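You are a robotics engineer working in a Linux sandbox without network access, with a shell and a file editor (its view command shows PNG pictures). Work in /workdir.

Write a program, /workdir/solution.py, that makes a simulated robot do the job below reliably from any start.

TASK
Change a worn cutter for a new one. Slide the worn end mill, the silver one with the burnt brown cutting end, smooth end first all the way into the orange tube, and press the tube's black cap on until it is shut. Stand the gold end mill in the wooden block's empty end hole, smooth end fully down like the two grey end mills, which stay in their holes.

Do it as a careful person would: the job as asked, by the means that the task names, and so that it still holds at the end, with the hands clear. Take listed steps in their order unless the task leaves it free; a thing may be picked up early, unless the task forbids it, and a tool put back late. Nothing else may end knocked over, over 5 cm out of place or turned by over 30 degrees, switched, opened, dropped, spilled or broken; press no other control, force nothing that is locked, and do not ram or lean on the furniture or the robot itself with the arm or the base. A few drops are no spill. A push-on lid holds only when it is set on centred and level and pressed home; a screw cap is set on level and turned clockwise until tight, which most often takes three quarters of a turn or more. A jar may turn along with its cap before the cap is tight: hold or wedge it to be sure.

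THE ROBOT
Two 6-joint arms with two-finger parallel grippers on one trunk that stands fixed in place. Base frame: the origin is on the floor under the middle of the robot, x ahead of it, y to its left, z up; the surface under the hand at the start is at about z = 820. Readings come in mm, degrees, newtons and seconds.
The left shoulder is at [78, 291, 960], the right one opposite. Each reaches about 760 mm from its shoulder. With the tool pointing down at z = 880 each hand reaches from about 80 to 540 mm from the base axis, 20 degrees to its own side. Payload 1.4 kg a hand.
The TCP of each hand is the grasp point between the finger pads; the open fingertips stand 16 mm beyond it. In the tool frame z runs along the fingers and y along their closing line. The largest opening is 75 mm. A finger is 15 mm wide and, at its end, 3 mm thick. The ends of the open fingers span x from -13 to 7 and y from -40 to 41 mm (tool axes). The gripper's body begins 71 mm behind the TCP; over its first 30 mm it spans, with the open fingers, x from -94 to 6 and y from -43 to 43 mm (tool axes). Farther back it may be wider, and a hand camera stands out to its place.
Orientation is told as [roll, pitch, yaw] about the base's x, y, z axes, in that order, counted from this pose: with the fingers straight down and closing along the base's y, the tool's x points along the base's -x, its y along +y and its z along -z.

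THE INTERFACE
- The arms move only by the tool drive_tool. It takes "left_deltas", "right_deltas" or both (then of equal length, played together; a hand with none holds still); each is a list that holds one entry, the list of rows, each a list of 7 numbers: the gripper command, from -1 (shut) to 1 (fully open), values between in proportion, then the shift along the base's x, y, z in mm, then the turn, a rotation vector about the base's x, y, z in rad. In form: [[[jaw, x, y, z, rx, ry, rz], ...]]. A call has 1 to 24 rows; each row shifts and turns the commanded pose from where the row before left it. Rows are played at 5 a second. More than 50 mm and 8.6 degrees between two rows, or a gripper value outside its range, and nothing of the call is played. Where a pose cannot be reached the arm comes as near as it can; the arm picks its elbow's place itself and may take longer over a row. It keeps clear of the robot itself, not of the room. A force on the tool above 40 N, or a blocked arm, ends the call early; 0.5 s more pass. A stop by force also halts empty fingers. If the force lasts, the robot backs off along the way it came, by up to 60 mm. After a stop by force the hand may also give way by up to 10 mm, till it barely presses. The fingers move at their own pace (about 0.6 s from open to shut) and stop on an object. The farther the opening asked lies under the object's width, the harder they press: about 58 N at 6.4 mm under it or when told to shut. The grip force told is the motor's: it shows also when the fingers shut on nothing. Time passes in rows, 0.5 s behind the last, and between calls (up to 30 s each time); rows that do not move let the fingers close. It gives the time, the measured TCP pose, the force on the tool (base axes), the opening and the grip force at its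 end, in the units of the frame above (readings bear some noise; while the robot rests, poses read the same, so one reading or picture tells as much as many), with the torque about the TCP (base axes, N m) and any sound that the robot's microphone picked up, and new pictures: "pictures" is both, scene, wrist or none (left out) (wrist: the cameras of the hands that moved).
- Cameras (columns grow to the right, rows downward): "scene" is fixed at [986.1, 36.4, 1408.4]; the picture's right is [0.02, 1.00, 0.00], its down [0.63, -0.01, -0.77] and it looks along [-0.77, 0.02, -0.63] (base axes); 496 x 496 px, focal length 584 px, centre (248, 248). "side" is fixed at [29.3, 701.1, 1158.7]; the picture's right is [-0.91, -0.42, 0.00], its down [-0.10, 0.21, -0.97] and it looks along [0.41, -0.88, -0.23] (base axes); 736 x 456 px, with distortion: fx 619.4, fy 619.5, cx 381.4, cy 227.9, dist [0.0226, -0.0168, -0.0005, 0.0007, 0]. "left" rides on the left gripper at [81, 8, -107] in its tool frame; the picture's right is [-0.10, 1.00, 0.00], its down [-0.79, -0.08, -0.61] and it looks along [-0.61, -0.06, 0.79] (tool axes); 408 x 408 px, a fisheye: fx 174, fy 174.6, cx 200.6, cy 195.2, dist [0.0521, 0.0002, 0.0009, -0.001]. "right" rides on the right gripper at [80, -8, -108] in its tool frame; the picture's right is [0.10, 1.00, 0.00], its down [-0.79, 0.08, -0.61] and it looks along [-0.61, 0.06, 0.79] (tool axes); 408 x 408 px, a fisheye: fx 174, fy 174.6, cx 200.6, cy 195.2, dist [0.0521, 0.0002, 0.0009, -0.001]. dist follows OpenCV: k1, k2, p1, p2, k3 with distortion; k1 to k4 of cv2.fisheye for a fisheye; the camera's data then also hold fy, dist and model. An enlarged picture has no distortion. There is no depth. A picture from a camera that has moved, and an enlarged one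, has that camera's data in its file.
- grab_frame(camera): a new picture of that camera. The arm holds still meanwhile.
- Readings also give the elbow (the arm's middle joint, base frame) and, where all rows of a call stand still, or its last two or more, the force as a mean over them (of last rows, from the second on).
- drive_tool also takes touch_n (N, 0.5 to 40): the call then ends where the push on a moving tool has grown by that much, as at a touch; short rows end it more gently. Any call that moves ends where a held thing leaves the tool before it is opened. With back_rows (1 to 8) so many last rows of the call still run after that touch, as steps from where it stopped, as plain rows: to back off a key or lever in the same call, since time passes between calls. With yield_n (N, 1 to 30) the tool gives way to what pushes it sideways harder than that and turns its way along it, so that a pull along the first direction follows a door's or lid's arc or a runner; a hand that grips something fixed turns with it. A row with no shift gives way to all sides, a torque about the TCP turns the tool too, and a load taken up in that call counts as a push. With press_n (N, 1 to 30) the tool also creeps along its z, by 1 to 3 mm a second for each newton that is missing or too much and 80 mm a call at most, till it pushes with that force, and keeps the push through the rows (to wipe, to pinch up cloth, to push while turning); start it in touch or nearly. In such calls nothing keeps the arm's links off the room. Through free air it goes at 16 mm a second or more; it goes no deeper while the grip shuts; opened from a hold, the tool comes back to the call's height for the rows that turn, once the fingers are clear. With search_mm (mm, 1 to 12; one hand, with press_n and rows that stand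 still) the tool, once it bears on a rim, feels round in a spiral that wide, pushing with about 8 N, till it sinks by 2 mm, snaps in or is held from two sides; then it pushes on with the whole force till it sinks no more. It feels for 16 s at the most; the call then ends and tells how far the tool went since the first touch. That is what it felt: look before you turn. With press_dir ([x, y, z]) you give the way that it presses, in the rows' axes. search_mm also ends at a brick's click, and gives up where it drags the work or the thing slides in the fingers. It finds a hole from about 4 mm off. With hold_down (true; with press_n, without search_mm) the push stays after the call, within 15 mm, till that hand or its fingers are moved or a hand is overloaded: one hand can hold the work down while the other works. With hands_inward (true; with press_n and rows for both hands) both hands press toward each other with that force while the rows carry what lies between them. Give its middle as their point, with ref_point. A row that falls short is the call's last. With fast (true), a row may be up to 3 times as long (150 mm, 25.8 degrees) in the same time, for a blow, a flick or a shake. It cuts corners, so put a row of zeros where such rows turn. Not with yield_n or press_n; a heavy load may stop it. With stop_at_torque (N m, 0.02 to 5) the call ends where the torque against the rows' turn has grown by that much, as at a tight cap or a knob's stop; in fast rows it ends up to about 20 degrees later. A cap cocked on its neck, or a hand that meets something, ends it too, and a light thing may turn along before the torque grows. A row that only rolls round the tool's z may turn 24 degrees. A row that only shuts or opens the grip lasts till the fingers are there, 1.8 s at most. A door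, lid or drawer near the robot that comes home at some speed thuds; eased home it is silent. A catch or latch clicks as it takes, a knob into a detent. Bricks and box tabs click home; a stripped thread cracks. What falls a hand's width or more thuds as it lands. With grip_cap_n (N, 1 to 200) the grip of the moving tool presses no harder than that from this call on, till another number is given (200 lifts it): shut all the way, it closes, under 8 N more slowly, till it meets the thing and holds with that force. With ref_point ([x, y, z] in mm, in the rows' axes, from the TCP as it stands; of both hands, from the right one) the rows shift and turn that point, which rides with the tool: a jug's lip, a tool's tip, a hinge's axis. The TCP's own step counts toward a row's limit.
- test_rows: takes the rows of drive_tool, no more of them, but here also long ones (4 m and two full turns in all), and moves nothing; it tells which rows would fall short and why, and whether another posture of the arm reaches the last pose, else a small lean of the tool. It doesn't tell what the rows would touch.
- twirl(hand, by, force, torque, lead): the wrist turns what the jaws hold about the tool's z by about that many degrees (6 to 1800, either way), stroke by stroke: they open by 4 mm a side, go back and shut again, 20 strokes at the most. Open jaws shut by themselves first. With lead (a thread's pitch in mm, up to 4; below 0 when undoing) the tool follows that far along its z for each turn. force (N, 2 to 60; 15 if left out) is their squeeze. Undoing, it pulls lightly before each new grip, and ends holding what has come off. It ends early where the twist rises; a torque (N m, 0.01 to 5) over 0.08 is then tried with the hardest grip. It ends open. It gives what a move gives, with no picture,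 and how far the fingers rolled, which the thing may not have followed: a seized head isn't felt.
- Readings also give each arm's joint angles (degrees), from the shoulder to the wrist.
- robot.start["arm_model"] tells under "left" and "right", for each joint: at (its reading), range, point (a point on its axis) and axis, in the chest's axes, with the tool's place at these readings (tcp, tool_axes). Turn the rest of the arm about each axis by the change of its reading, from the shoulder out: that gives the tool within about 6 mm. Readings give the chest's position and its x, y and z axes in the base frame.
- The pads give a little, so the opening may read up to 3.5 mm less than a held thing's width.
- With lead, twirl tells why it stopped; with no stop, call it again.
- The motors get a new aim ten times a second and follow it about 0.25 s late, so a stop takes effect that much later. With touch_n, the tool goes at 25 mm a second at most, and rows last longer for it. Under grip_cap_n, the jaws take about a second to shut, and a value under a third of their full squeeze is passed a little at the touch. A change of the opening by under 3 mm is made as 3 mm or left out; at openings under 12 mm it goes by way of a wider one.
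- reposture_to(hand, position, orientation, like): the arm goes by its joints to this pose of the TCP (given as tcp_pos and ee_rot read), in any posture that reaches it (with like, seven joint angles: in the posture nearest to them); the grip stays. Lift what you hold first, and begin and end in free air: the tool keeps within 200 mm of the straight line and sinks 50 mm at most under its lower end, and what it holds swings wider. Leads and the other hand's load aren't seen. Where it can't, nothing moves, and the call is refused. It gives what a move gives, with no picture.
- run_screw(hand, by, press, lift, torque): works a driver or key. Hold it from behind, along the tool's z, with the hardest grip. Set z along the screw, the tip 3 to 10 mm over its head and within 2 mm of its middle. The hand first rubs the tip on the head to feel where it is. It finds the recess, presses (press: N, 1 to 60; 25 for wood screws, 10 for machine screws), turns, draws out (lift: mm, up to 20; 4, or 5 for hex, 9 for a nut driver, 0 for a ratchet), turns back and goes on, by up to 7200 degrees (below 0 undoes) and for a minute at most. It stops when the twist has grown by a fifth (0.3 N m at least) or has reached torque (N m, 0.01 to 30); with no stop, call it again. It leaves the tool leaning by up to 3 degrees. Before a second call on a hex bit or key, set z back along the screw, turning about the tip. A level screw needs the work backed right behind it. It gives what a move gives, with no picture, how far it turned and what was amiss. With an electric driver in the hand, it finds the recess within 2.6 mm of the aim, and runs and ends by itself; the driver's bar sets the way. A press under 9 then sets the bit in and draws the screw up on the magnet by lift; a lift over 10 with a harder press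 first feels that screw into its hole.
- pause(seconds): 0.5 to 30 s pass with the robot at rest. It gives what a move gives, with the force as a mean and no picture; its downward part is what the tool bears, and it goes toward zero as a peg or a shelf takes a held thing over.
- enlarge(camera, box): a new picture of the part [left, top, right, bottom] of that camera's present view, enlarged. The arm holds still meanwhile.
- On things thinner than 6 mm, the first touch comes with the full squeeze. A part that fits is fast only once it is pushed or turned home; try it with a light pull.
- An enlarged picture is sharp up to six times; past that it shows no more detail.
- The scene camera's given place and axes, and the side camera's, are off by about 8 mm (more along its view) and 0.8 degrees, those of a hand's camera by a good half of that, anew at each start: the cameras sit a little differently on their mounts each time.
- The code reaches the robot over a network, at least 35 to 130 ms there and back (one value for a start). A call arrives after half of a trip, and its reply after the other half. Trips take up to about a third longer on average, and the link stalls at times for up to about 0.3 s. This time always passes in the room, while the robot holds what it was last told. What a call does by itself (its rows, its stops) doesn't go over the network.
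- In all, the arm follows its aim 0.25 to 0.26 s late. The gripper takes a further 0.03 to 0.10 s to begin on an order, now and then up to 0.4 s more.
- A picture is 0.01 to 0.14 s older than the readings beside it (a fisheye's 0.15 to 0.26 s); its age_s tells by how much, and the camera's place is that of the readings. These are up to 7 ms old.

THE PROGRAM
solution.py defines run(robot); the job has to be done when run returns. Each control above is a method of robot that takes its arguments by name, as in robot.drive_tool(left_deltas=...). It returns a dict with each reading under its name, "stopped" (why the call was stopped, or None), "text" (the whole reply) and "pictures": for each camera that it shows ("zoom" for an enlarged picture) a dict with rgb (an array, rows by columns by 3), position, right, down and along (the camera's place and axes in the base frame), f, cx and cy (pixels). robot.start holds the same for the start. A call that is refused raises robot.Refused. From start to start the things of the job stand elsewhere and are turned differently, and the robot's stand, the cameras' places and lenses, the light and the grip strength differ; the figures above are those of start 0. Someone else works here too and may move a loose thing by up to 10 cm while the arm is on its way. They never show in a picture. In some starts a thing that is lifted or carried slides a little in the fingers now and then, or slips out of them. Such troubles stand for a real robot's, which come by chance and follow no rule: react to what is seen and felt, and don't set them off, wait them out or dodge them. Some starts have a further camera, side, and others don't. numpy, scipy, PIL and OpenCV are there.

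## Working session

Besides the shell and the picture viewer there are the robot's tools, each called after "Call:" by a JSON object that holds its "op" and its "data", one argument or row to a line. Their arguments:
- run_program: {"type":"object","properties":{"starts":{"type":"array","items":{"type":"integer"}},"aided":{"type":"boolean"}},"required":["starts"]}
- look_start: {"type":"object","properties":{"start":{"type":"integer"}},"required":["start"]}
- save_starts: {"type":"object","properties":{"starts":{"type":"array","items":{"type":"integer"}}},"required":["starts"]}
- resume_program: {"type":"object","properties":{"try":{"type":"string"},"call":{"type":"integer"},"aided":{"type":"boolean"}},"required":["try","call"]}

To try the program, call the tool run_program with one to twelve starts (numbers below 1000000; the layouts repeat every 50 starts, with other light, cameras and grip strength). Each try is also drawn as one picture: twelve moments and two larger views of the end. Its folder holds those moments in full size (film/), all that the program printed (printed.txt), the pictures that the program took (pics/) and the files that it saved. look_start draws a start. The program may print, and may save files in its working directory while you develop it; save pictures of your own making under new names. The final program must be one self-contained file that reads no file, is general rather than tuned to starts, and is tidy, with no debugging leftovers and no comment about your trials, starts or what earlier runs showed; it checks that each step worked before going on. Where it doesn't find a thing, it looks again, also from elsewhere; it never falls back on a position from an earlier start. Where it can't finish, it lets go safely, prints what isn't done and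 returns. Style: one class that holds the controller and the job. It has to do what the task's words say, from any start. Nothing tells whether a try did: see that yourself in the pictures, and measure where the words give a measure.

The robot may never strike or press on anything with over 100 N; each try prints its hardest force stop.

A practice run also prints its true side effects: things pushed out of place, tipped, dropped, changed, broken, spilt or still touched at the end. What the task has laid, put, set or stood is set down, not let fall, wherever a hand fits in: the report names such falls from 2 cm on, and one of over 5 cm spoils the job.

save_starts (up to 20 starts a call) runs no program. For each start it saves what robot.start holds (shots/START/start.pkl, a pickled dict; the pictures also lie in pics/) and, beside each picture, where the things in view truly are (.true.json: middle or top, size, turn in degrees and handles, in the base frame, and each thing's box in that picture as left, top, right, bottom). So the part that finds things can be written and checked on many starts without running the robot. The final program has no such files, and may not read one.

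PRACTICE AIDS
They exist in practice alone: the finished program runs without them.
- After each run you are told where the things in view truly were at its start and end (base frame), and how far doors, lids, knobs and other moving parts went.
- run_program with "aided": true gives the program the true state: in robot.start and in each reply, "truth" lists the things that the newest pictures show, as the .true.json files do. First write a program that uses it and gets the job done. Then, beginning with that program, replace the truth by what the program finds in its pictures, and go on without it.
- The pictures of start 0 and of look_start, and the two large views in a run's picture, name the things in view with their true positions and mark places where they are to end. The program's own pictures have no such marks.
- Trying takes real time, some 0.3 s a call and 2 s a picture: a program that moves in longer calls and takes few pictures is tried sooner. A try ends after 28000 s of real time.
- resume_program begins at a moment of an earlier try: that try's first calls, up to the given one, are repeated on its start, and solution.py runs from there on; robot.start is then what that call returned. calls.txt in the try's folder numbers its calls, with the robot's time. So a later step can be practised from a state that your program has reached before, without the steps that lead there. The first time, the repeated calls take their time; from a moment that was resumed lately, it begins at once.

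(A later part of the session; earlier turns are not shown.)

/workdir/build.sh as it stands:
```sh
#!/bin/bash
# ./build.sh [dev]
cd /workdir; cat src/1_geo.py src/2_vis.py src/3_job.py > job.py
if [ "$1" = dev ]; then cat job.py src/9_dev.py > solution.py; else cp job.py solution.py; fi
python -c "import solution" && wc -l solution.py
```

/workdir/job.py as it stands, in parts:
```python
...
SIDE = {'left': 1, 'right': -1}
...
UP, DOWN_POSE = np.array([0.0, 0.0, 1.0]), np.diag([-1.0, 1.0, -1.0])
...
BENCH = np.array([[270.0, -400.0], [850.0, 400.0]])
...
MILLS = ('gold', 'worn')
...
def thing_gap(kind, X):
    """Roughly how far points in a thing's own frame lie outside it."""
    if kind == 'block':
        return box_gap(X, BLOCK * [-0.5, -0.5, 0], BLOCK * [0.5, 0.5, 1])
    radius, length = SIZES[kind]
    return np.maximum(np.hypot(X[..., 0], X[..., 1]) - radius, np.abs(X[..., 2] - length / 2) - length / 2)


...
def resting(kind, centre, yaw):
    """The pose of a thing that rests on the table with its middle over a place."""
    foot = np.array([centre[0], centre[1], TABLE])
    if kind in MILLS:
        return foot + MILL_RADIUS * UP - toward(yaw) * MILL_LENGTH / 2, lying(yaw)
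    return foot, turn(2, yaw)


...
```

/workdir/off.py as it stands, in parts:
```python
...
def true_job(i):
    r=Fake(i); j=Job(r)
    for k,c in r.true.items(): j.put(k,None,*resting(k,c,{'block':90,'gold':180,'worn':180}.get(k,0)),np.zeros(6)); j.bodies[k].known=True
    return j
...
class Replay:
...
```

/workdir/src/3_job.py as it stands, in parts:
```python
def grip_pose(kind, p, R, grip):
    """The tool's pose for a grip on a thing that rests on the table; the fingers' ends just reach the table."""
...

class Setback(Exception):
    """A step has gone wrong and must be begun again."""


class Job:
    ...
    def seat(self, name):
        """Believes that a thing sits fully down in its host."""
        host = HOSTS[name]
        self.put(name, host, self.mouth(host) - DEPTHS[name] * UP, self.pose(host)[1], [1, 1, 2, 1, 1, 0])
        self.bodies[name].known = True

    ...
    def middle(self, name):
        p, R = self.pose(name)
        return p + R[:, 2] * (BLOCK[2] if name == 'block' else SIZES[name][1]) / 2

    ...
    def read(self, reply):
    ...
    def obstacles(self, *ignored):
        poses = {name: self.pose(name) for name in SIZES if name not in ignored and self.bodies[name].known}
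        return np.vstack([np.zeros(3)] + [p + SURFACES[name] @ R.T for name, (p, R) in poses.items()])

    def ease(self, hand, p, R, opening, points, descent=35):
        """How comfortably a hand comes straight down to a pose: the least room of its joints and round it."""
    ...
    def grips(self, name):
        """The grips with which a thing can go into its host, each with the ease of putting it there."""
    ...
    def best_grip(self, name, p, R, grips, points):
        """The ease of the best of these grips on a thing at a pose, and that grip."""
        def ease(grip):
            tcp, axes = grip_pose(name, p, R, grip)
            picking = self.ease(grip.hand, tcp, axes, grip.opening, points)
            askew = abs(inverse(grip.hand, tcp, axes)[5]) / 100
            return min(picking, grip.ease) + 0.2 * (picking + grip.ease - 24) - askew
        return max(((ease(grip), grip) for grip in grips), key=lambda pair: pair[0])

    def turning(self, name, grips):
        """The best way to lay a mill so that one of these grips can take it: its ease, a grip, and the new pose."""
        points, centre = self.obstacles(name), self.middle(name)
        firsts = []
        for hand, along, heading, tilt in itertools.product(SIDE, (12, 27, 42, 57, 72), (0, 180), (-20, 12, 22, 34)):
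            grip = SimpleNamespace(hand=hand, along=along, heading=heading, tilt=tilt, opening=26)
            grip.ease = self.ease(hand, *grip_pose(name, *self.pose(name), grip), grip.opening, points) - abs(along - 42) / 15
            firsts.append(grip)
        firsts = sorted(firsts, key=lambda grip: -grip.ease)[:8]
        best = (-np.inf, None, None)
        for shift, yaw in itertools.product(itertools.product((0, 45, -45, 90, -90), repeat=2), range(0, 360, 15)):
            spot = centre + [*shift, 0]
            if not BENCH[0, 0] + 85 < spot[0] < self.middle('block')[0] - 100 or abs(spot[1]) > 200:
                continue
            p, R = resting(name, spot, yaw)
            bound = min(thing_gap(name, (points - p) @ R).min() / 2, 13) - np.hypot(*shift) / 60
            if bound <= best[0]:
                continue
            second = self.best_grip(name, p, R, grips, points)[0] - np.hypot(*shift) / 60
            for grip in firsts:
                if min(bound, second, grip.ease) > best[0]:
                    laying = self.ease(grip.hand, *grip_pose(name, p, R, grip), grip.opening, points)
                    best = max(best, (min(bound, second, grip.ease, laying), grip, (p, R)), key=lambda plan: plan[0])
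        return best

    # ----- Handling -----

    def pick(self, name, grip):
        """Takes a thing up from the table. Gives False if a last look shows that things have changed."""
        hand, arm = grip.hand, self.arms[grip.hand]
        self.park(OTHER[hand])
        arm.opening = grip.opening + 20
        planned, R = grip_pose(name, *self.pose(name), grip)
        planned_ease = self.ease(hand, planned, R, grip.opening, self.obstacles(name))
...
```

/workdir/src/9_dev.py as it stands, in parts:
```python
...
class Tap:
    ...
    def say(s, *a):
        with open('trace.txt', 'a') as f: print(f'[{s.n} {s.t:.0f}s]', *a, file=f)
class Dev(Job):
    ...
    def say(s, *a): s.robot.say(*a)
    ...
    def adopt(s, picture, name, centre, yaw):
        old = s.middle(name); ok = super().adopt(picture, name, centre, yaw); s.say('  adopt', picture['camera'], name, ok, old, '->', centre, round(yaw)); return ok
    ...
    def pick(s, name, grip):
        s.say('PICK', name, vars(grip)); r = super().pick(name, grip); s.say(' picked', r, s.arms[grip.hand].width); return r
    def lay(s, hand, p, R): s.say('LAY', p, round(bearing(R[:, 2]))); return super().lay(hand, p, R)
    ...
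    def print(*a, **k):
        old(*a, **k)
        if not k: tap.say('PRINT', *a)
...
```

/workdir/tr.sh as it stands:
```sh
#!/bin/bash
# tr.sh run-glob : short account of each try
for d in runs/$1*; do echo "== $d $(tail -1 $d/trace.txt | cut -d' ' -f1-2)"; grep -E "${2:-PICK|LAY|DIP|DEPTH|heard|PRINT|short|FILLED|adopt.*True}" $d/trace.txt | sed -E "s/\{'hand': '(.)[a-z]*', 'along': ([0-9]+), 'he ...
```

```bash
cd /workdir; export OMP_NUM_THREADS=1; python - <<'E'
s=open('src/3_job.py').read()
a=s.index("    def turning(self, name, grips):"); b=s.index("    # ----- Handling -----")
s=s[:a]+'''    def turning(self, name, grips):
        """The best way to lay a mill so that one of these grips can take it: its ease, a grip, and the new pose."""
        points, centre = self.obstacles(name), self.middle(name)
        firsts = []
        for hand, along, heading, tilt in itertools.product(SIDE, (5, 12, 27, 42, 57, 72, 78), (0, 180), (-20, 12, 22, 34, 46)):
            grip = SimpleNamespace(hand=hand, along=along, heading=heading, tilt=tilt, opening=26)
            grip.ease = self.ease(hand, *grip_pose(name, *self.pose(name), grip), grip.opening, points)
            grip.ease *= 1 - abs(along - 42) / 180
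            firsts.append(grip)
        firsts = sorted(firsts, key=lambda grip: -grip.ease)[:8]
        best = (-np.inf, None, None)
        for shift, yaw in itertools.product(itertools.product((0, 45, -45, 90, -90), repeat=2), range(0, 360, 15)):
            spot = centre + [*shift, 0]
            if not BENCH[0, 0] + 85 < spot[0] < self.middle('block')[0] - 100 or abs(spot[1]) > 200:
                continue
            p, R = resting(name, spot, yaw)
            bound = min(thing_gap(name, (points - p) @ R).min() / 2, 13) - np.hypot(*shift) / 60
            if weakest(firsts[0].ease, bound) <= best[0]:
                continue
            bound = min(bound, self.best_grip(name, p, R, grips, points)[0] - np.hypot(*shift) / 60)
            for grip in firsts:
                if weakest(grip.ease, bound) > best[0]:
                    laying = self.ease(grip.hand, *grip_pose(name, p, R, grip), grip.opening, points)
                    best = max(best, (weakest(grip.ease, min(bound, laying)), grip, (p, R)), key=lambda plan: plan[0])
        return best

'''+s[b:]
s=s.replace("            return min(picking, grip.ease) + 0.2 * (picking + grip.ease - 24) - askew\n","            return weakest(picking, grip.ease) - askew\n")
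s=s.replace('''class Setback(Exception):''','''def weakest(first, second):
    """The ease of a plan of two parts: mostly that of its harder part."""
    return 0.85 * min(first, second) + 0.15 * max(first, second)


class Setback(Exception):''')
open('src/3_job.py','w').write(s)
E
./build.sh dev; cat > t_plan.py <<'E'
from off import *
def plan(j,label):
    t0=time.time(); out=[]
    for name in('worn','cap','gold'):
        G=j.grips(name); pts=j.obstacles(name); e,g=j.best_grip(name,*j.pose(name),G,pts); T=None
        if name in MILLS and e<6: T=j.turning(name,G)
        if T and T[0]>e+2:
            e2,g2,pose=T; e3,g3=j.best_grip(name,*pose,G,pts); lay=j.ease(g2.hand,*grip_pose(name,*pose,g2),26,pts)
            out.append(f"{name} {g2.hand[0]}{g2.along}/{g2.heading}/{g2.tilt} e={g2.ease:.1f},{lay:.0f},{e3:.0f},{g3.ease:.0f}")
        else: out.append(f"{name} {g.hand[0]}/{g.heading}/{g.tilt} e={j.ease(g.hand,*grip_pose(name,*j.pose(name),g),g.opening,pts):.1f},{g.ease:.0f}")
        if name!='gold': j.seat(name)
    print(label,' | '.join(out),round(time.time()-t0),flush=True)
if __name__=='__main__':
    for i in map(int,sys.argv[1:]): plan(true_job(i),i)
E
python t_plan.py 20 23 25 13 11 17 22 26 9 6 16 19
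```

```text
1580 solution.py
20 worn l72/180/46 e=5.7,8,12,15 | cap r/75/36 e=14.3,13 | gold l42/180/22 e=15.2,10,9,9 1
23 worn l78/180/34 e=5.7,15,14,15 | cap r/75/36 e=13.3,13 | gold l42/180/22 e=15.2,13,10,12 1
25 worn l5/180/12 e=8.5,11,14,14 | cap r/105/28 e=14.1,13 | gold l42/180/22 e=15.2,10,9,9 1
13 worn l72/180/34 e=11.9,15,14,15 | cap r/75/36 e=14.3,13 | gold l42/180/22 e=14.9,11,11,12 1
11 worn l42/180/34 e=15.2,15,14,15 | cap r/90/12 e=4.0,11 | gold l57/180/34 e=13.8,15,9,9 1
17 worn r/0/-20 e=6.1,14 | cap l/-45/20 e=15.2,14 | gold l78/180/34 e=5.6,13,11,13 1
22 worn l42/180/34 e=15.2,14,14,15 | cap l/-30/36 e=15.2,11 | gold l78/180/34 e=8.6,13,6,6 1
26 worn l42/180/22 e=15.2,15,14,15 | cap r/30/36 e=15.2,11 | gold l42/180/34 e=15.2,8,8,8 1
9 worn l42/180/22 e=15.2,15,14,15 | cap l/-45/36 e=15.2,12 | gold l42/180/34 e=14.3,15,11,12 1
6 worn l42/180/34 e=15.2,15,14,15 | cap r/15/28 e=14.0,13 | gold l57/180/34 e=14.0,10,7,8 1
16 worn r/0/-20 e=6.1,14 | cap r/45/20 e=15.2,15 | gold l42/180/22 e=15.2,15,12,13 1
19 worn l42/180/22 e=15.2,15,14,15 | cap r/15/20 e=14.3,15 | gold l42/180/34 e=15.2,15,12,12 1
```

```bash
cd /workdir; export OMP_NUM_THREADS=1; cat > t_sweep.py <<'E'
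from t_plan import *
import io,contextlib
rng=np.random.default_rng(int(sys.argv[1])); n=0
while n<int(sys.argv[2]):
    j=true_job(0); d=np.array([rng.choice([0,50,100]),rng.choice([0,-50,-100]),0])
    for k in('worn','gold','cap','block'): j.bodies[k].p=j.bodies[k].p+d
    t=np.array([rng.uniform(370,575),rng.uniform(-195,80),820]); j.bodies['tube'].p=t
    ds={n:float(np.hypot(*(j.middle(n)-t)[:2]))-7 if n=='cap' else float(np.hypot(max(abs(j.middle(n)[0]-t[0])-41.5,0),j.middle(n)[1]-t[1])) for n in('worn','cap','gold')}
    ds['block']=float(thing_gap('block',(t+10*UP-j.pose('block')[0])@j.pose('block')[1]))+6
    if not 31<min(ds.values())<48: continue
    n+=1; f=io.StringIO()
    with contextlib.redirect_stdout(f): plan(j,f"{d[:2]} {t[:2].round()} {min(ds,key=ds.get)} {min(ds.values()):.0f}")
    line=f.getvalue().strip(); es=[float(x) for m in re.findall(r'e=([-\d.,]+)',line) for x in m.split(',')]
    if min(es)<4: print(line,flush=True)
E
(python t_sweep.py 1 60 > s1.txt &  python t_sweep.py 2 60 > s2.txt; wait); cat s1.txt s2.txt
```

```text
[100 -50] [538.  62.] gold 38 worn l42/180/34 e=15.2,15,14,15 | cap l/-45/28 e=15.2,12 | gold l78/180/46 e=-1.9,7,8,8 1
[100 -50] [427. -16.] cap 34 worn l5/180/12 e=9.9,14,13,15 | cap r/-30/12 e=3.8,14 | gold l57/180/34 e=14.0,10,7,8 1
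[ 100 -100] [400.  42.] worn 42 worn r27/180/12 e=6.8,14,13,15 | cap l/-30/28 e=14.7,14 | gold r12/180/46 e=3.5,7,9,9 1
[0 0] [569.  56.] block 35 worn r/0/-20 e=8.9,15 | cap l/-45/36 e=15.2,11 | gold l42/180/34 e=15.2,15,4,3 1
[  0 -50] [568.  -7.] block 36 worn r/0/-20 e=6.1,15 | cap r/45/36 e=15.2,9 | gold l42/180/22 e=15.2,14,3,2 1
[ 100 -100] [471.  56.] gold 47 worn l72/180/34 e=12.0,15,14,15 | cap l/-45/28 e=14.4,14 | gold l72/180/22 e=2.4,6,8,9 1
[ 100 -100] [516.  17.] gold 33 worn l42/180/34 e=15.1,14,14,15 | cap l/-45/28 e=14.5,12 | gold l5/180/34 e=0.1,9,8,9 1
[100 -50] [421. -32.] cap 33 worn l27/180/12 e=12.6,13,14,15 | cap r/-15/12 e=3.4,15 | gold l57/180/34 e=14.0,10,7,8 1
[ 100 -100] [554.  17.] gold 33 worn l42/180/34 e=15.2,14,14,15 | cap l/-45/36 e=15.2,11 | gold l78/180/46 e=3.8,8,9,9 1
[ 100 -100] [447.  41.] worn 41 worn l72/180/46 e=5.6,8,14,15 | cap l/-45/28 e=14.5,14 | gold l78/180/22 e=0.6,2,8,9 1
[ 50 -50] [491.  59.] gold 41 worn l42/180/34 e=15.2,15,14,15 | cap l/-45/20 e=15.2,13 | gold l5/180/22 e=0.8,7,12,12 1
```

Call:
{"op": "run_program", "data": {
  "starts": [23,25,11,17,4,5,6,18],
  "aided": true
}}

```text
start 23: the program ran to its end; ended at 526 s after 303 calls; force stops 0; side effects: none; picture: runs/025_start23/film.png
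truly, at the start (base frame, mm): worn 12 mm end mill middle [394.0, 50.0, 826.0], turned -90.0 degrees; tube top [402.0, 10.0, 824.0], turned 169.0 degrees; end mill tube middle [402.0, 10.0, 866.0], turned 169.0 degrees; 12 mm end mill middle [509.0, 100.0, 826.0], turned -90.0 degrees; fourth block hole top [670.0, 13.0, 828.0], turned -90.0 degrees; tube cap middle [410.0, -40.0, 829.0], turned -90.0 degrees; tool holder middle [412.0, 453.0, 1087.0], turned -90.0 degrees; tool holder middle [499.0, 461.0, 1082.0], turned -90.0 degrees; 12 mm end mill middle [670.0, 127.0, 869.0], turned -90.0 degrees; collet nut middle [670.0, 270.0, 927.0], turned -90.0 degrees; 12 mm end mill middle [670.0, 51.0, 869.0], turned -50.0 degrees; collet chuck middle [670.0, 270.0, 882.0], turned -90.0 degrees; end mill block middle [670.0, 70.0, 838.0], turned -90.0 degrees; tool holder middle [604.0, 467.0, 1090.0], turned -90.0 degrees
truly, at the end (base frame, mm): worn 12 mm end mill middle [398.0, 10.0, 865.0], turned 63.0 degrees; tube top [400.0, 8.0, 824.0], turned 169.0 degrees; end mill tube middle [399.0, 8.0, 866.0], turned 169.0 degrees; 12 mm end mill middle [670.0, 13.0, 869.0], turned -109.0 degrees; fourth block hole top [670.0, 13.0, 828.0], turned -90.0 degrees; tool holder middle [411.0, 453.0, 1087.0], turned -113.0 degrees; tool holder middle [499.0, 461.0, 1082.0], turned -90.0 degrees
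truly, parts that move: bench scale tare button slides from 0 (shut) to 2 (open) mm: -0 at the start, -0 to -0 on the way, -0 at the end
Done.

start 25: the program ran to its end; ended at 542 s after 307 calls; force stops 0; side effects: none; picture: runs/025_start25/film.png
truly, at the start (base frame, mm): worn 12 mm end mill middle [394.0, 100.0, 826.0], turned -90.0 degrees; tube top [380.0, 66.0, 824.0], turned -86.0 degrees; end mill tube middle [380.0, 66.0, 866.0], turned -86.0 degrees; 12 mm end mill middle [509.0, 150.0, 826.0], turned -90.0 degrees; fourth block hole top [670.0, 63.0, 828.0], turned -90.0 degrees; tube cap middle [410.0, 10.0, 829.0], turned -90.0 degrees; tool holder middle [412.0, 503.0, 1087.0], turned -90.0 degrees; tool holder middle [499.0, 511.0, 1082.0], turned -90.0 degrees; 12 mm end mill middle [670.0, 177.0, 869.0], turned -90.0 degrees; collet nut middle [670.0, 320.0, 927.0], turned -90.0 degrees; 12 mm end mill middle [670.0, 101.0, 869.0], turned -50.0 degrees; end mill block middle [670.0, 120.0, 838.0], turned -90.0 degrees; collet chuck middle [670.0, 320.0, 882.0], turned -90.0 degrees
truly, at the end (base frame, mm): worn 12 mm end mill middle [377.0, 67.0, 865.0], turned 68.0 degrees; tube top [379.0, 65.0, 824.0], turned -86.0 degrees; end mill tube middle [379.0, 65.0, 866.0], turned -86.0 degrees; 12 mm end mill middle [671.0, 64.0, 869.0], turned 135.0 degrees; fourth block hole top [670.0, 63.0, 828.0], turned -90.0 degrees; tool holder middle [412.0, 503.0, 1087.0], turned -90.0 degrees; tool holder middle [499.0, 511.0, 1082.0], turned -90.0 degrees; tube cap middle [379.0, 65.0, 906.0], turned -147.0 degrees; tool holder middle [604.0, 517.0, 1090.0], turned -90.0 degrees
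truly, parts that move: bench scale tare button slides from 0 (shut) to 2 (open) mm: -0 at the start, -0 to -0 on the way, -0 at the end
Done.

start 11: the program ran to its end; ended at 269 s after 138 calls; force stops 0; side effects: none; picture: runs/025_start11/film.png
truly, at the start (base frame, mm): worn 12 mm end mill middle [443.0, 0.0, 826.0], turned -90.0 degrees; tube top [461.0, -131.0, 824.0], turned -93.0 degrees; end mill tube middle [461.0, -131.0, 866.0], turned -93.0 degrees; 12 mm end mill middle [559.0, 50.0, 826.0], turned -90.0 degrees; fourth block hole top [720.0, -37.0, 828.0], turned -90.0 degrees; tube cap middle [460.0, -90.0, 829.0], turned -90.0 degrees; tool holder middle [462.0, 403.0, 1087.0], turned -90.0 degrees; tool holder middle [549.0, 411.0, 1082.0], turned -90.0 degrees
truly, at the end (base frame, mm): worn 12 mm end mill middle [461.0, -131.0, 865.0], turned 58.0 degrees; tube top [461.0, -131.0, 824.0], turned -93.0 degrees; end mill tube middle [461.0, -131.0, 866.0], turned -93.0 degrees; 12 mm end mill middle [559.0, 50.0, 826.0], turned -90.0 degrees; fourth block hole top [720.0, -37.0, 828.0], turned -90.0 degrees; tool holder middle [462.0, 403.0, 1087.0], turned -90.0 degrees; tool holder middle [549.0, 411.0, 1082.0], turned -90.0 degrees
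truly, parts that move: bench scale tare button slides from 0 (shut) to 2 (open) mm: -0 at the start, -0 to -0 on the way, -0 at the end
Setback: the cap is not where it was.
Setback: the cap is not where it was.
Setback: the cap is not where it was.
Setback: the cap is not where it was.
Not done: shutting the tube; standing the gold end mill in the block.

start 17: the program ran to its end; ended at 580 s after 316 calls; force stops 3, the hardest at 46 N; side effects: none; picture: runs/025_start17/film.png
truly, at the start (base frame, mm): worn 12 mm end mill middle [344.0, 50.0, 826.0], turned -90.0 degrees; tube top [467.0, 48.0, 824.0], turned -165.0 degrees; end mill tube middle [467.0, 48.0, 866.0], turned -165.0 degrees; 12 mm end mill middle [459.0, 100.0, 826.0], turned -90.0 degrees; fourth block hole top [620.0, 13.0, 828.0], turned -90.0 degrees; tube cap middle [360.0, -40.0, 829.0], turned -90.0 degrees; tool holder middle [362.0, 453.0, 1087.0], turned -90.0 degrees; tool holder middle [449.0, 461.0, 1082.0], turned -90.0 degrees; collet nut middle [620.0, 270.0, 927.0], turned -90.0 degrees; 12 mm end mill middle [620.0, 127.0, 869.0], turned -90.0 degrees; collet chuck middle [620.0, 270.0, 882.0], turned -90.0 degrees; 12 mm end mill middle [620.0, 51.0, 869.0], turned -50.0 degrees; end mill block middle [620.0, 70.0, 838.0], turned -90.0 degrees; tool holder middle [554.0, 467.0, 1090.0], turned -90.0 degrees; collet middle [626.0, -190.0, 844.0], turned -90.0 degrees; collet middle [626.0, -242.0, 844.0], turned -90.0 degrees
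truly, at the end (base frame, mm): worn 12 mm end mill middle [466.0, 48.0, 865.0], turned 145.0 degrees; tube top [466.0, 48.0, 824.0], turned -165.0 degrees; end mill tube middle [466.0, 48.0, 866.0], turned -165.0 degrees; 12 mm end mill middle [361.0, -159.0, 826.0], turned 179.0 degrees; fourth block hole top [620.0, 13.0, 828.0], turned -90.0 degrees; tool holder middle [449.0, 461.0, 1082.0], turned -90.0 degrees; tool holder middle [554.0, 467.0, 1090.0], turned -90.0 degrees
truly, parts that move: bench scale tare button slides from 0 (shut) to 2 (open) mm: -0 at the start, -0 to -0 on the way, -0 at the end; measure button slides from 0 (shut) to 4 (open) mm: -0 at the start, -0 to -0 on the way, -0 at the end; runout button slides from 0 (shut) to 4 (open) mm: -0 at the start, -0 to -0 on the way, -0 at the end; main switch turns from 0 (shut) to 90 (open) degrees: 90 at the start, 90 to 90 on the way, 90 at the end
Setback: the fingers have lost the gold.
Setback: the left arm was stopped: stopped in row 13 (left hand): the force on the tool passed its limit at 45 N (the readings are from after the stop); the commanded pose is now the measured one.
Setback: the left arm was stopped: stopped in row 13 (left hand): the force on the tool passed its limit at 46 N (the readings are from after the stop); the commanded pose is now the measured one.
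Setback: the left arm was stopped: stopped in row 14 (left hand): the force on the tool passed its limit at 44 N (the readings are from after the stop); the commanded pose is now the measured one.
Not done: standing the gold end mill in the block.

start 4: the program ran to its end; ended at 331 s after 188 calls; force stops 0; side effects: none; picture: runs/025_start4/film.png
truly, at the start (base frame, mm): worn 12 mm end mill middle [444.0, 50.0, 826.0], turned -90.0 degrees; tube top [472.0, -153.0, 824.0], turned -133.0 degrees; end mill tube middle [472.0, -153.0, 866.0], turned -133.0 degrees; 12 mm end mill middle [559.0, 100.0, 826.0], turned -90.0 degrees; fourth block hole top [720.0, 13.0, 828.0], turned -90.0 degrees; tool holder middle [462.0, 453.0, 1087.0], turned -90.0 degrees; tube cap middle [460.0, -40.0, 829.0], turned -90.0 degrees; tool holder middle [549.0, 461.0, 1082.0], turned -90.0 degrees; tool holder middle [654.0, 467.0, 1090.0], turned -90.0 degrees
truly, at the end (base frame, mm): worn 12 mm end mill middle [472.0, -152.0, 865.0], turned 112.0 degrees; tube top [472.0, -153.0, 824.0], turned -133.0 degrees; end mill tube middle [472.0, -153.0, 866.0], turned -133.0 degrees; 12 mm end mill middle [559.0, 100.0, 826.0], turned -90.0 degrees; fourth block hole top [720.0, 13.0, 828.0], turned -90.0 degrees; tool holder middle [462.0, 453.0, 1087.0], turned -90.0 degrees; tool holder middle [549.0, 461.0, 1082.0], turned -90.0 degrees
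truly, parts that move: bench scale tare button slides from 0 (shut) to 2 (open) mm: -0 at the start, -0 to -0 on the way, -0 at the end
Setback: the fingers have lost the worn.
Setback: the fingers have lost the worn.
Setback: the fingers have lost the worn.
Setback: the worn mill is not seen in the tube.
Not done: stowing the worn end mill in the tube; shutting the tube; standing the gold end mill in the block.

start 5: the program ran to its end; ended at 606 s after 273 calls; force stops 0; side effects: none; picture: runs/025_start5/film.png
truly, at the start (base frame, mm): worn 12 mm end mill middle [444.0, 50.0, 826.0], turned -90.0 degrees; tube top [450.0, -104.0, 824.0], turned -123.0 degrees; end mill tube middle [450.0, -104.0, 866.0], turned -123.0 degrees; 12 mm end mill middle [559.0, 100.0, 826.0], turned -90.0 degrees; fourth block hole top [720.0, 13.0, 828.0], turned -90.0 degrees; tool holder middle [462.0, 453.0, 1087.0], turned -90.0 degrees; tool holder middle [549.0, 461.0, 1082.0], turned -90.0 degrees; tube cap middle [460.0, -40.0, 829.0], turned -90.0 degrees; tool holder middle [654.0, 467.0, 1090.0], turned -90.0 degrees
truly, at the end (base frame, mm): worn 12 mm end mill middle [449.0, -93.0, 865.0], turned 51.0 degrees; tube top [450.0, -94.0, 824.0], turned -114.0 degrees; end mill tube middle [450.0, -94.0, 866.0], turned -114.0 degrees; 12 mm end mill middle [559.0, 100.0, 826.0], turned -90.0 degrees; fourth block hole top [720.0, 13.0, 828.0], turned -90.0 degrees; tool holder middle [462.0, 453.0, 1087.0], turned -90.0 degrees; tool holder middle [549.0, 461.0, 1082.0], turned -90.0 degrees
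truly, parts that move: bench scale tare button slides from 0 (shut) to 2 (open) mm: -0 at the start, -0 to -0 on the way, -0 at the end
Setback: the worn mill is not seen in the tube.
Setback: the worn is not where it was.
Setback: not found on the bench: gold, worn.
Setback: not found on the bench: gold, worn.
Not done: stowing the worn end mill in the tube; shutting the tube; standing the gold end mill in the block.

start 6: the program ran to its end; ended at 592 s after 327 calls; force stops 0; side effects: none; picture: runs/025_start6/film.png
truly, at the start (base frame, mm): worn 12 mm end mill middle [444.0, 50.0, 826.0], turned -90.0 degrees; tube top [520.0, -34.0, 824.0], turned 55.0 degrees; end mill tube middle [520.0, -34.0, 866.0], turned 55.0 degrees; 12 mm end mill middle [559.0, 100.0, 826.0], turned -90.0 degrees; fourth block hole top [720.0, 13.0, 828.0], turned -90.0 degrees; tool holder middle [462.0, 453.0, 1087.0], turned -90.0 degrees; tube cap middle [460.0, -40.0, 829.0], turned -90.0 degrees; tool holder middle [549.0, 461.0, 1082.0], turned -90.0 degrees; tool holder middle [654.0, 467.0, 1090.0], turned -90.0 degrees
truly, at the end (base frame, mm): worn 12 mm end mill middle [517.0, -34.0, 865.0], turned 68.0 degrees; tube top [519.0, -35.0, 824.0], turned 55.0 degrees; end mill tube middle [519.0, -35.0, 866.0], turned 55.0 degrees; 12 mm end mill middle [721.0, 12.0, 869.0], turned 82.0 degrees; fourth block hole top [720.0, 13.0, 828.0], turned -90.0 degrees; tool holder middle [461.0, 454.0, 1087.0], turned -94.0 degrees; tool holder middle [549.0, 461.0, 1082.0], turned -90.0 degrees
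truly, parts that move: bench scale tare button slides from 0 (shut) to 2 (open) mm: -0 at the start, -0 to -0 on the way, -0 at the end
Setback: the worn mill is not seen in the tube.
Done.

start 18: the program ran to its end; ended at 750 s after 383 calls; force stops 0; side effects: none; picture: runs/025_start18/film.png
truly, at the start (base frame, mm): worn 12 mm end mill middle [394.0, 50.0, 826.0], turned -90.0 degrees; tube top [499.0, -24.0, 824.0], turned 178.0 degrees; end mill tube middle [499.0, -24.0, 866.0], turned 178.0 degrees; 12 mm end mill middle [508.0, 100.0, 826.0], turned -90.0 degrees; fourth block hole top [670.0, 13.0, 828.0], turned -90.0 degrees; tube cap middle [410.0, -40.0, 829.0], turned -90.0 degrees; tool holder middle [412.0, 453.0, 1087.0], turned -90.0 degrees; tool holder middle [499.0, 461.0, 1082.0], turned -90.0 degrees; collet nut middle [670.0, 270.0, 927.0], turned -90.0 degrees; 12 mm end mill middle [670.0, 127.0, 869.0], turned -90.0 degrees; collet chuck middle [670.0, 270.0, 882.0], turned -90.0 degrees; 12 mm end mill middle [670.0, 51.0, 869.0], turned -50.0 degrees; end mill block middle [670.0, 70.0, 838.0], turned -90.0 degrees; tool holder middle [604.0, 467.0, 1090.0], turned -90.0 degrees
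truly, at the end (base frame, mm): worn 12 mm end mill middle [497.0, -27.0, 865.0], turned 68.0 degrees; tube top [497.0, -25.0, 824.0], turned 178.0 degrees; end mill tube middle [497.0, -25.0, 866.0], turned 178.0 degrees; 12 mm end mill middle [671.0, 12.0, 869.0], turned 159.0 degrees; fourth block hole top [670.0, 13.0, 828.0], turned -90.0 degrees; tool holder middle [411.0, 453.0, 1087.0], turned -102.0 degrees; tool holder middle [499.0, 461.0, 1082.0], turned -90.0 degrees; tool holder middle [604.0, 467.0, 1090.0], turned -90.0 degrees
truly, parts that move: bench scale tare button slides from 0 (shut) to 2 (open) mm: -0 at the start, -0 to -0 on the way, -0 at the end
Setback: the fingers have lost the worn.
Setback: the worn mill is not seen in the tube.
Setback: the fingers have lost the worn.
Setback: the fingers have lost the gold.
Done.
```

```bash
cd /workdir; sed -i "s/'ease': np.float64\\\\((-?\[0-9\]+\\\\.\[0-9\])\[0-9\]\*\\\\)/XX/" tr.sh; python - <<'E'
d=open('/workdir/src/9_dev.py').read()
d=d.replace("s.say('PICK', name, vars(grip))","s.say('PICK', name, grip.hand[0], int(grip.along), grip.heading, grip.tilt, f'e{grip.ease:.1f}')")
open('/workdir/src/9_dev.py','w').write(d)
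open('/workdir/tr.sh','w').write('''#!/bin/bash
for d in runs/$1*; do echo "== $d $(tail -1 $d/trace.txt | cut -d' ' -f1-2)"; grep -E "${2:-PICK|LAY|DIP|DEPTH|heard|PRINT|short|FILLED|adopt.*True}" $d/trace.txt | sed -E "s/\\{'hand': '(.)[a-z]*', 'along': ([0-9]+)[.0]*, 'heading': (-?[0-9]+), 'tilt': (-?[0-9]+).*/\\1 \\2 \\3 \\4/; s/ +/ /g; s/ [0-9]+s\\]/]/" | grep -v "560. 0." | cut -c1-110 | head -${3:-45} | tr '\\n' ';'; echo; done
''')
E
./tr.sh 025_start4; ./tr.sh 025_start18;./tr.sh 025_start17; ./tr.sh 025_start5;  ./tr.sh 025_start6 FILLED; ./tr.sh 025_start2 FILLED;./tr.sh 025_start11 FILLED
```

```text
== runs/025_start4 [188 331s]
[33] PICK worn l 42 180 34;[43] LAY [447.3 18.5 826. ] 75;[44] ['heard: thud', 'stopped in row 6 (left hand): the held thing left the tool; the commanded pose is now th;[44] PRINT Setback: the fingers have lost the worn.;[49] FILLED scene False 0.69 1.0;[50] adopt scene worn True [458.8 59.4 826. ] -> [492.7 66.6 826. ] 180;[51] PICK worn l 42 180 34;[61] LAY [492.5 71.4 826. ] 90;[74] PICK worn l 80 0 -30;[86] PRINT Setback: the fingers have lost the worn.;[91] FILLED scene False 0.68 1.0;[92] adopt scene worn True [488.9 114.8 826. ] -> [486.5 174.9 826. ] 50;[93] PICK worn l 42 180 -20;[104] LAY [433.9 137.5 826. ] 75;[116] PICK worn l 80 0 -20;[127] PRINT Setback: the fingers have lost the worn.;[132] FILLED scene False 0.68 1.0;[133] adopt scene worn True [441.2 180.1 826. ] -> [417.7 181.2 826. ] 76;[134] PICK worn l 80 0 -25;[175] DIP worn True [ 0. 0.9 -7.3];[188] FILLED scene False 0.32 1.0;[188] PRINT Setback: the worn mill is not seen in the tube.;[188] PRINT Not done: stowing the worn end mill in the tube; shutting the tube; standing the gold end mill in ;
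== runs/025_start18 [383 750s]
[35] PICK worn l 42 180 34;[45] LAY [386.4 12.4 826. ] 75;[58] PICK worn l 80 0 -25;[70] PRINT Setback: the fingers have lost the worn.;[76] FILLED scene False 0.83 1.0;[79] FILLED left False 0.7 1.0;[80] adopt left worn True [396.7 53.1 826. ] -> [391.1 55. 826. ] 69;[83] PICK worn l 80 0 -20;[121] DIP worn True [-0.9 0.5 -7.8];[133] FILLED scene False 0.83 1.0;[133] PRINT Setback: the worn mill is not seen in the tube.;[134] FILLED scene False 0.86 1.0;[137] FILLED left False 0.61 1.0;[142] FILLED right False 0.83 1.0;[143] adopt right worn True [505.2 -20.1 826. ] -> [506.9 94.9 826. ] 7;[146] PICK worn l 42 0 22;[156] LAY [407.1 105.6 826. ] 75;[157] ['heard: thud', 'stopped in row 7 (left hand): the held thing left the tool; the commanded pose is now t;[157] PRINT Setback: the fingers have lost the worn.;[161] FILLED scene False 0.9 1.0;[164] FILLED left False 0.47 1.0;[165] adopt left gold True [512. 104.6 826. ] -> [599.7 114.7 826. ] 176;[170] FILLED right False 0.81 1.0;[176] FILLED left False 0.4 1.0;[183] FILLED right False 0.64 1.0;[189] FILLED left True 0.26 1.0;[192] PICK cap r 0 30 36;[252] DIP cap True [ -0.8 -0.3 -13.2];[259] ['heard: snap'];[268] DEPTH cap 14.27 [-0.1 -0.2 77.7] 0.9;[268] PICK gold l 42 180 34;[282] LAY [557.2 72. 826. ] 90;[295] PICK gold l 75 0 -20;[308] PRINT Setback: the fingers have lost the gold.;[315] adopt scene tube True [499.9 -21.3 866.2] -> [757.1 361.3 906.8] 0;[319] adopt left gold True [558.2 114.3 826. ] -> [560.7 115.3 826. ] 87;[322] PICK gold l 75 0 -20;[364] DIP gold True [-0. -0. -5.2];[373] DEPTH gold 27.0 [-57.9 -0.9 9. ] 0.5;[383] PRINT Done.;
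== runs/025_start17 [316 580s]
[35] PICK worn r 80 0 -20;[78] DIP worn True [ 0.2 0.1 -5.4];[92] FILLED scene True 0.09 1.0;[92] PICK cap l 0 -45 20;[133] DIP cap True [ -0.1 0.4 -12.6];[139] ['heard: snap'];[148] DEPTH cap 14.63 [ 0.1 0.1 77.4] 0.3;[148] PICK gold l 78 180 34;[160] LAY [498.9 94.4 826. ] 165;[173] PICK gold r 75 0 -30;[191] PRINT Setback: the fingers have lost the gold.;[199] adopt scene gold True [464. 108.1 826. ] -> [454.8 76.2 826. ] 167;[200] PICK gold r 75 0 -30;[218] PRINT Setback: the left arm was stopped: stopped in row 13 (left hand): the force on the tool passed its;[222] LAY [ 360. -118.5 826. ] -90;[240] PICK gold r 75 0 -20;[256] PRINT Setback: the left arm was stopped: stopped in row 13 (left hand): the force on the tool passed its;[260] LAY [ 360. -118.5 826. ] -90;[278] PICK gold r 75 0 -20;[294] PRINT Setback: the left arm was stopped: stopped in row 14 (left hand): the force on the tool passed its;[298] LAY [ 360. -118.5 826. ] -90;[316] PRINT Not done: standing the gold end mill in the block.;
== runs/025_start5 [273 606s]
[33] PICK worn l 42 180 22;[43] LAY [439.4 13.3 826. ] 75;[57] PICK worn l 80 0 -30;[60] adopt scene block True [727.1 79. 838. ] -> [728.7 98.6 838. ] 94;[61] adopt scene worn True [450.2 53.7 826. ] -> [ 468.4 -182. 826. ] 3;[104] DIP worn True [-0.2 0.5 -5.5];[118] FILLED scene False 0.26 1.0;[118] PRINT Setback: the worn mill is not seen in the tube.;[119] FILLED scene False 0.26 1.0;[120] adopt scene tube True [456.3 -97.5 866.1] -> [459.4 -91. 866.1] 0;[123] FILLED left False 0.67 1.0;[128] FILLED right False 0.6 1.0;[134] FILLED left False 0.65 1.0;[141] FILLED right False 0.62 1.0;[147] FILLED left False 0.51 1.0;[152] FILLED right False 0.43 1.0;[153] adopt right worn True [456.3 -97.5 826. ] -> [559.5 101.3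 826. ] 9;[158] FILLED left False 0.67 1.0;[163] FILLED right False 0.77 0.95;[168] FILLED left False 0.41 1.0;[173] FILLED right False 0.3 1.0;[174] adopt right worn True [456.3 -97.5 826. ] -> [559.5 99.1 826. ] 162;[177] PICK worn l 42 180 34;[181] PRINT Setback: the worn is not where it was.;[228] PRINT Setback: not found on the bench: gold, worn.;[273] PRINT Setback: not found on the bench: gold, worn.;[273] PRINT Not done: stowing the worn end mill in the tube; shutting the tube; standing the gold end mill in ;
== runs/025_start6 [327 592s]
[110] FILLED scene False 0.33 1.0;[111] FILLED scene False 0.35 1.0;[114] FILLED left False 0.59 1.0;[119] FILLED right False 0.81 1.0;[125] FILLED left False 0.56 1.0;[132] FILLED right False 0.61 1.0;[138] FILLED left False 0.5 1.0;[143] FILLED right False 0.65 1.0;[148] FILLED left False 0.68 0.0;[153] FILLED right False 0.39 0.14166666666666666;[158] FILLED left True 0.27 1.0;
== runs/025_start23 [303 526s]
[118] FILLED scene True 0.15 1.0;
== runs/025_start25 [307 542s]
[114] FILLED scene True 0.07 1.0;
== runs/025_start11 [138 268s]
[115] FILLED scene True 0.16 1.0;
```

```bash
cd /workdir; export OMP_NUM_THREADS=1; cat > t_calls.py <<'E'
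from off import *
R=Replay(sys.argv[1])
for rng in sys.argv[2:]:
  a,b=map(int,rng.split('-'))
  for n in range(a,b+1):
    k,kw,r=R.log[n-1]
    if k=='drive_tool':
        h='left' if 'left_deltas' in kw else 'right'; rows=np.array(kw[h+'_deltas'][0])
        print(n,h[0],len(rows),f'jaw{rows[0,0]:.2f}',rows[:,1:4].sum(0),'t',r['time_s'],np.array(r[h+'_tcp_pos']),np.array(r[h+'_ee_rot']),'w',r[h+'_grip_width'],'f',r[h+'_finger_force'],'F',np.array(r[h+'_wrist_force']),(r['stopped'] or '')[:60],*[l for l in r['text'].split('\n') if 'heard' in l])
    else: print(n,k,kw.get('camera',''))
  print()
E
python t_calls.py 025_start4 40-45 80-86 122-127; python t_calls.py 025_start18 65-70 303-308;  python t_calls.py 025_start17 181-191
```

```text
40 l 8 jaw-0.31 [ -2.6   1.7 -34.8] t 69.4 [443.6  47.2 839.2] [ -1.6 -34.1   3.3] w 25.8 f 0.1 F [-0.1  0.6  3.2] 
41 enlarge left
42 l 7 jaw-1.00 [0. 0. 0.] t 71.8 [444.2  46.3 839.3] [ -2.  -34.2   3.5] w 10.6 f 56.8 F [ 1.1 -1.4  2.4] 
43 l 6 jaw-1.00 [ 7.9 -4.6 33.1] t 73.5 [444.   47.  851.1] [ -2.  -34.2   3.6] w 10.6 f 56.8 F [ 2.4 -2.5 -4.1] 
44 l 8 jaw-1.00 [ -2.    1.5 114.4] t 75.7 [446.4  45.6 957.3] [ -2.7 -34.9   3.9] w 0.0 f 44.0 F [ 0.5 -0.1  0.2] stopped in row 6 (left hand): the held thing left the tool;  heard: thud
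45 l 3 jaw0.28 [0. 0. 0.] t 77.1 [446.4  45.6 957.3] [ -2.7 -34.9   3.9] w 47.9 f 0.2 F [-1.9  0.2  0.6] 

80 l 13 jaw-0.25 [ 2.6 -1.   7.1] t 146.1 [484.  139.3 864.9] [ 1.4 29.5 91.6] w 27.6 f 0.1 F [-0.1 -0.3 -0.1] 
81 enlarge left
82 l 8 jaw-0.25 [ -4.1   0.3 -34.2] t 148.5 [482.3 139.8 836.8] [ 1.7 29.6 91.5] w 27.6 f 0.0 F [-0.6  0.1  2.5] 
83 enlarge left
84 l 7 jaw-1.00 [0. 0. 0.] t 150.9 [483.  139.5 836.9] [ 1.4 29.7 91.4] w 11.0 f 56.5 F [-0.4  0.1  3. ] 
85 l 6 jaw-1.00 [ 6.8 -3.2 33.1] t 152.7 [481.7 139.5 849.7] [ 1.6 29.8 91.5] w 11.0 f 57.1 F [-0.4 -0.4 -2.2] 
86 l 8 jaw-1.00 [ -3.5   0.2 114.4] t 155.0 [483.5 139.8 969.6] [ 0.8 29.8 91.1] w 0.0 f 43.9 F [-0.4 -0.1  0.6] stopped in row 8 (left hand): the held thing left the tool; 

122 l 13 jaw-0.25 [3.3 0.  7.6] t 221.2 [446.1 206.5 863.2] [ 1.  19.7 76.1] w 27.9 f 0.1 F [ 0.  -0.8  0.4] 
123 enlarge left
124 l 8 jaw-0.25 [ -4.1  -1.6 -34.1] t 223.6 [444.9 205.5 836.6] [ 1.3 19.8 76. ] w 27.9 f 0.1 F [-0.3  0.4  1.9] 
125 enlarge left
126 l 7 jaw-1.00 [0. 0. 0.] t 225.9 [446.  205.  836.3] [ 0.9 20.  76. ] w 10.8 f 57.0 F [0.7 1.3 1.3] 
127 l 6 jaw-1.00 [ 5.5 -1.7 29.9] t 227.7 [445.7 205.1 848.8] [ 1.1 20.  76.1] w 0.0 f 43.8 F [ 1.1 -1.  -2.2] stopped in row 6 (left hand): the held thing left the tool; 

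65 enlarge left
66 l 8 jaw-0.25 [ -5.4   1.1 -34.3] t 144.9 [403.8  84.6 840.1] [-0.5 25.7 73.4] w 27.6 f 0.0 F [-0.7  0.5  2.6] 
67 enlarge left
68 l 7 jaw-1.00 [0. 0. 0.] t 147.4 [404.3  84.2 840.1] [-0.9 25.8 73.1] w 10.8 f 57.0 F [-2.   0.3  1.9] 
69 l 6 jaw-1.00 [ 5.7 -5.2 31.5] t 149.2 [403.4  83.9 854.2] [-0.6 25.8 73.4] w 10.8 f 56.9 F [ 0.8  0.2 -2.3] 
70 l 8 jaw-1.00 [ -3.9   0.4 115.5] t 150.5 [404.2  83.6 921.3] [-1.2 26.2 73.2] w 0.0 f 43.5 F [-0.2  0.1 -3. ] stopped in row 4 (left hand): the held thing left the tool; 

303 l 9 jaw-0.25 [ -5.5   0.5 -41.3] t 611.0 [554.8 140.8 839.8] [-0.1 21.1 88.5] w 27.6 f 0.1 F [4.6 0.6 4. ] 
304 l 3 jaw-0.25 [ 4.6 -0.5 14.3] t 612.2 [554.7 140.7 840.6] [-0.5 21.2 88.3] w 27.6 f 0.0 F [ 0.1 -0.4  0.6] 
305 enlarge left
306 l 7 jaw-1.00 [0. 0. 0.] t 615.2 [555.8 140.8 840.5] [-0.8 21.1 88.2] w 10.8 f 57.2 F [ 2.5  0.3 -0.4] 
307 l 6 jaw-1.00 [ 2.  -2.7 28.3] t 617.1 [556.  141.  854.8] [-0.5 21.1 88.3] w 10.8 f 56.6 F [ 1.3 -0.6 -2.7] 
308 l 8 jaw-1.00 [ -2.3   1.1 116.8] t 618.9 [558.1 140.6 919.4] [-1.4 21.6 88. ] w 0.0 f 43.8 F [ 0.6 -0.2 -0.1] stopped in row 4 (left hand): the held thing left the tool; 

181 r 7 jaw-0.25 [  -1.3   -6.9 -103.8] t 308.5 [430.3 113.  862.9] [  0.7  30.2 165.1] w 27.9 f 0.0 F [-3.7 -4.2  0.6] 
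182 r 13 jaw-0.25 [ 0.7  2.5 11.2] t 311.7 [431.8 116.  870.7] [ -0.3  30.4 164.2] w 27.9 f 0.0 F [-1.3 -3.8 -0.8] 
183 r 13 jaw-0.25 [-0.5 -0.7 -1.5] t 314.9 [429.7 113.9 861.4] [  0.5  30.1 164.9] w 27.9 f 0.1 F [1.7 5.  0.4] 
184 r 13 jaw-0.25 [0.6 0.3 3.1] t 318.1 [431.4 114.1 867.2] [ -0.1  30.3 164.4] w 27.9 f 0.0 F [ 0.9  1.9 -0.4] 
185 enlarge right
186 r 8 jaw-0.25 [  0.   -4.  -40.1] t 320.6 [431.  112.9 842.6] [  0.1  30.4 164.4] w 27.7 f 0.0 F [-0.8  2.2  2.5] 
187 r 4 jaw-0.25 [ 0.1 -0.1 -2.9] t 322.0 [431.  112.9 842.5] [  0.2  30.6 164.5] w 27.7 f 0.0 F [1.  2.8 4. ] 
188 enlarge right
189 r 7 jaw-1.00 [0. 0. 0.] t 324.5 [431.9 114.5 842.2] [ -0.3  30.8 164.3] w 11.1 f 51.5 F [0.5 2.1 4. ] 
190 r 6 jaw-1.00 [ 5.1  6.6 48.3] t 326.3 [432.1 113.7 860. ] [ -0.2  30.5 164.3] w 11.1 f 52.3 F [-0.3  0.1 -3.1] 
191 r 8 jaw-1.00 [ -2.3  -2.6 117. ] t 327.9 [434.2 114.6 917.9] [ -1.2  31.4 163.7] w 0.0 f 40.1 F [1.  3.9 0.7] stopped in row 3 (right hand): the held thing left the tool;
```

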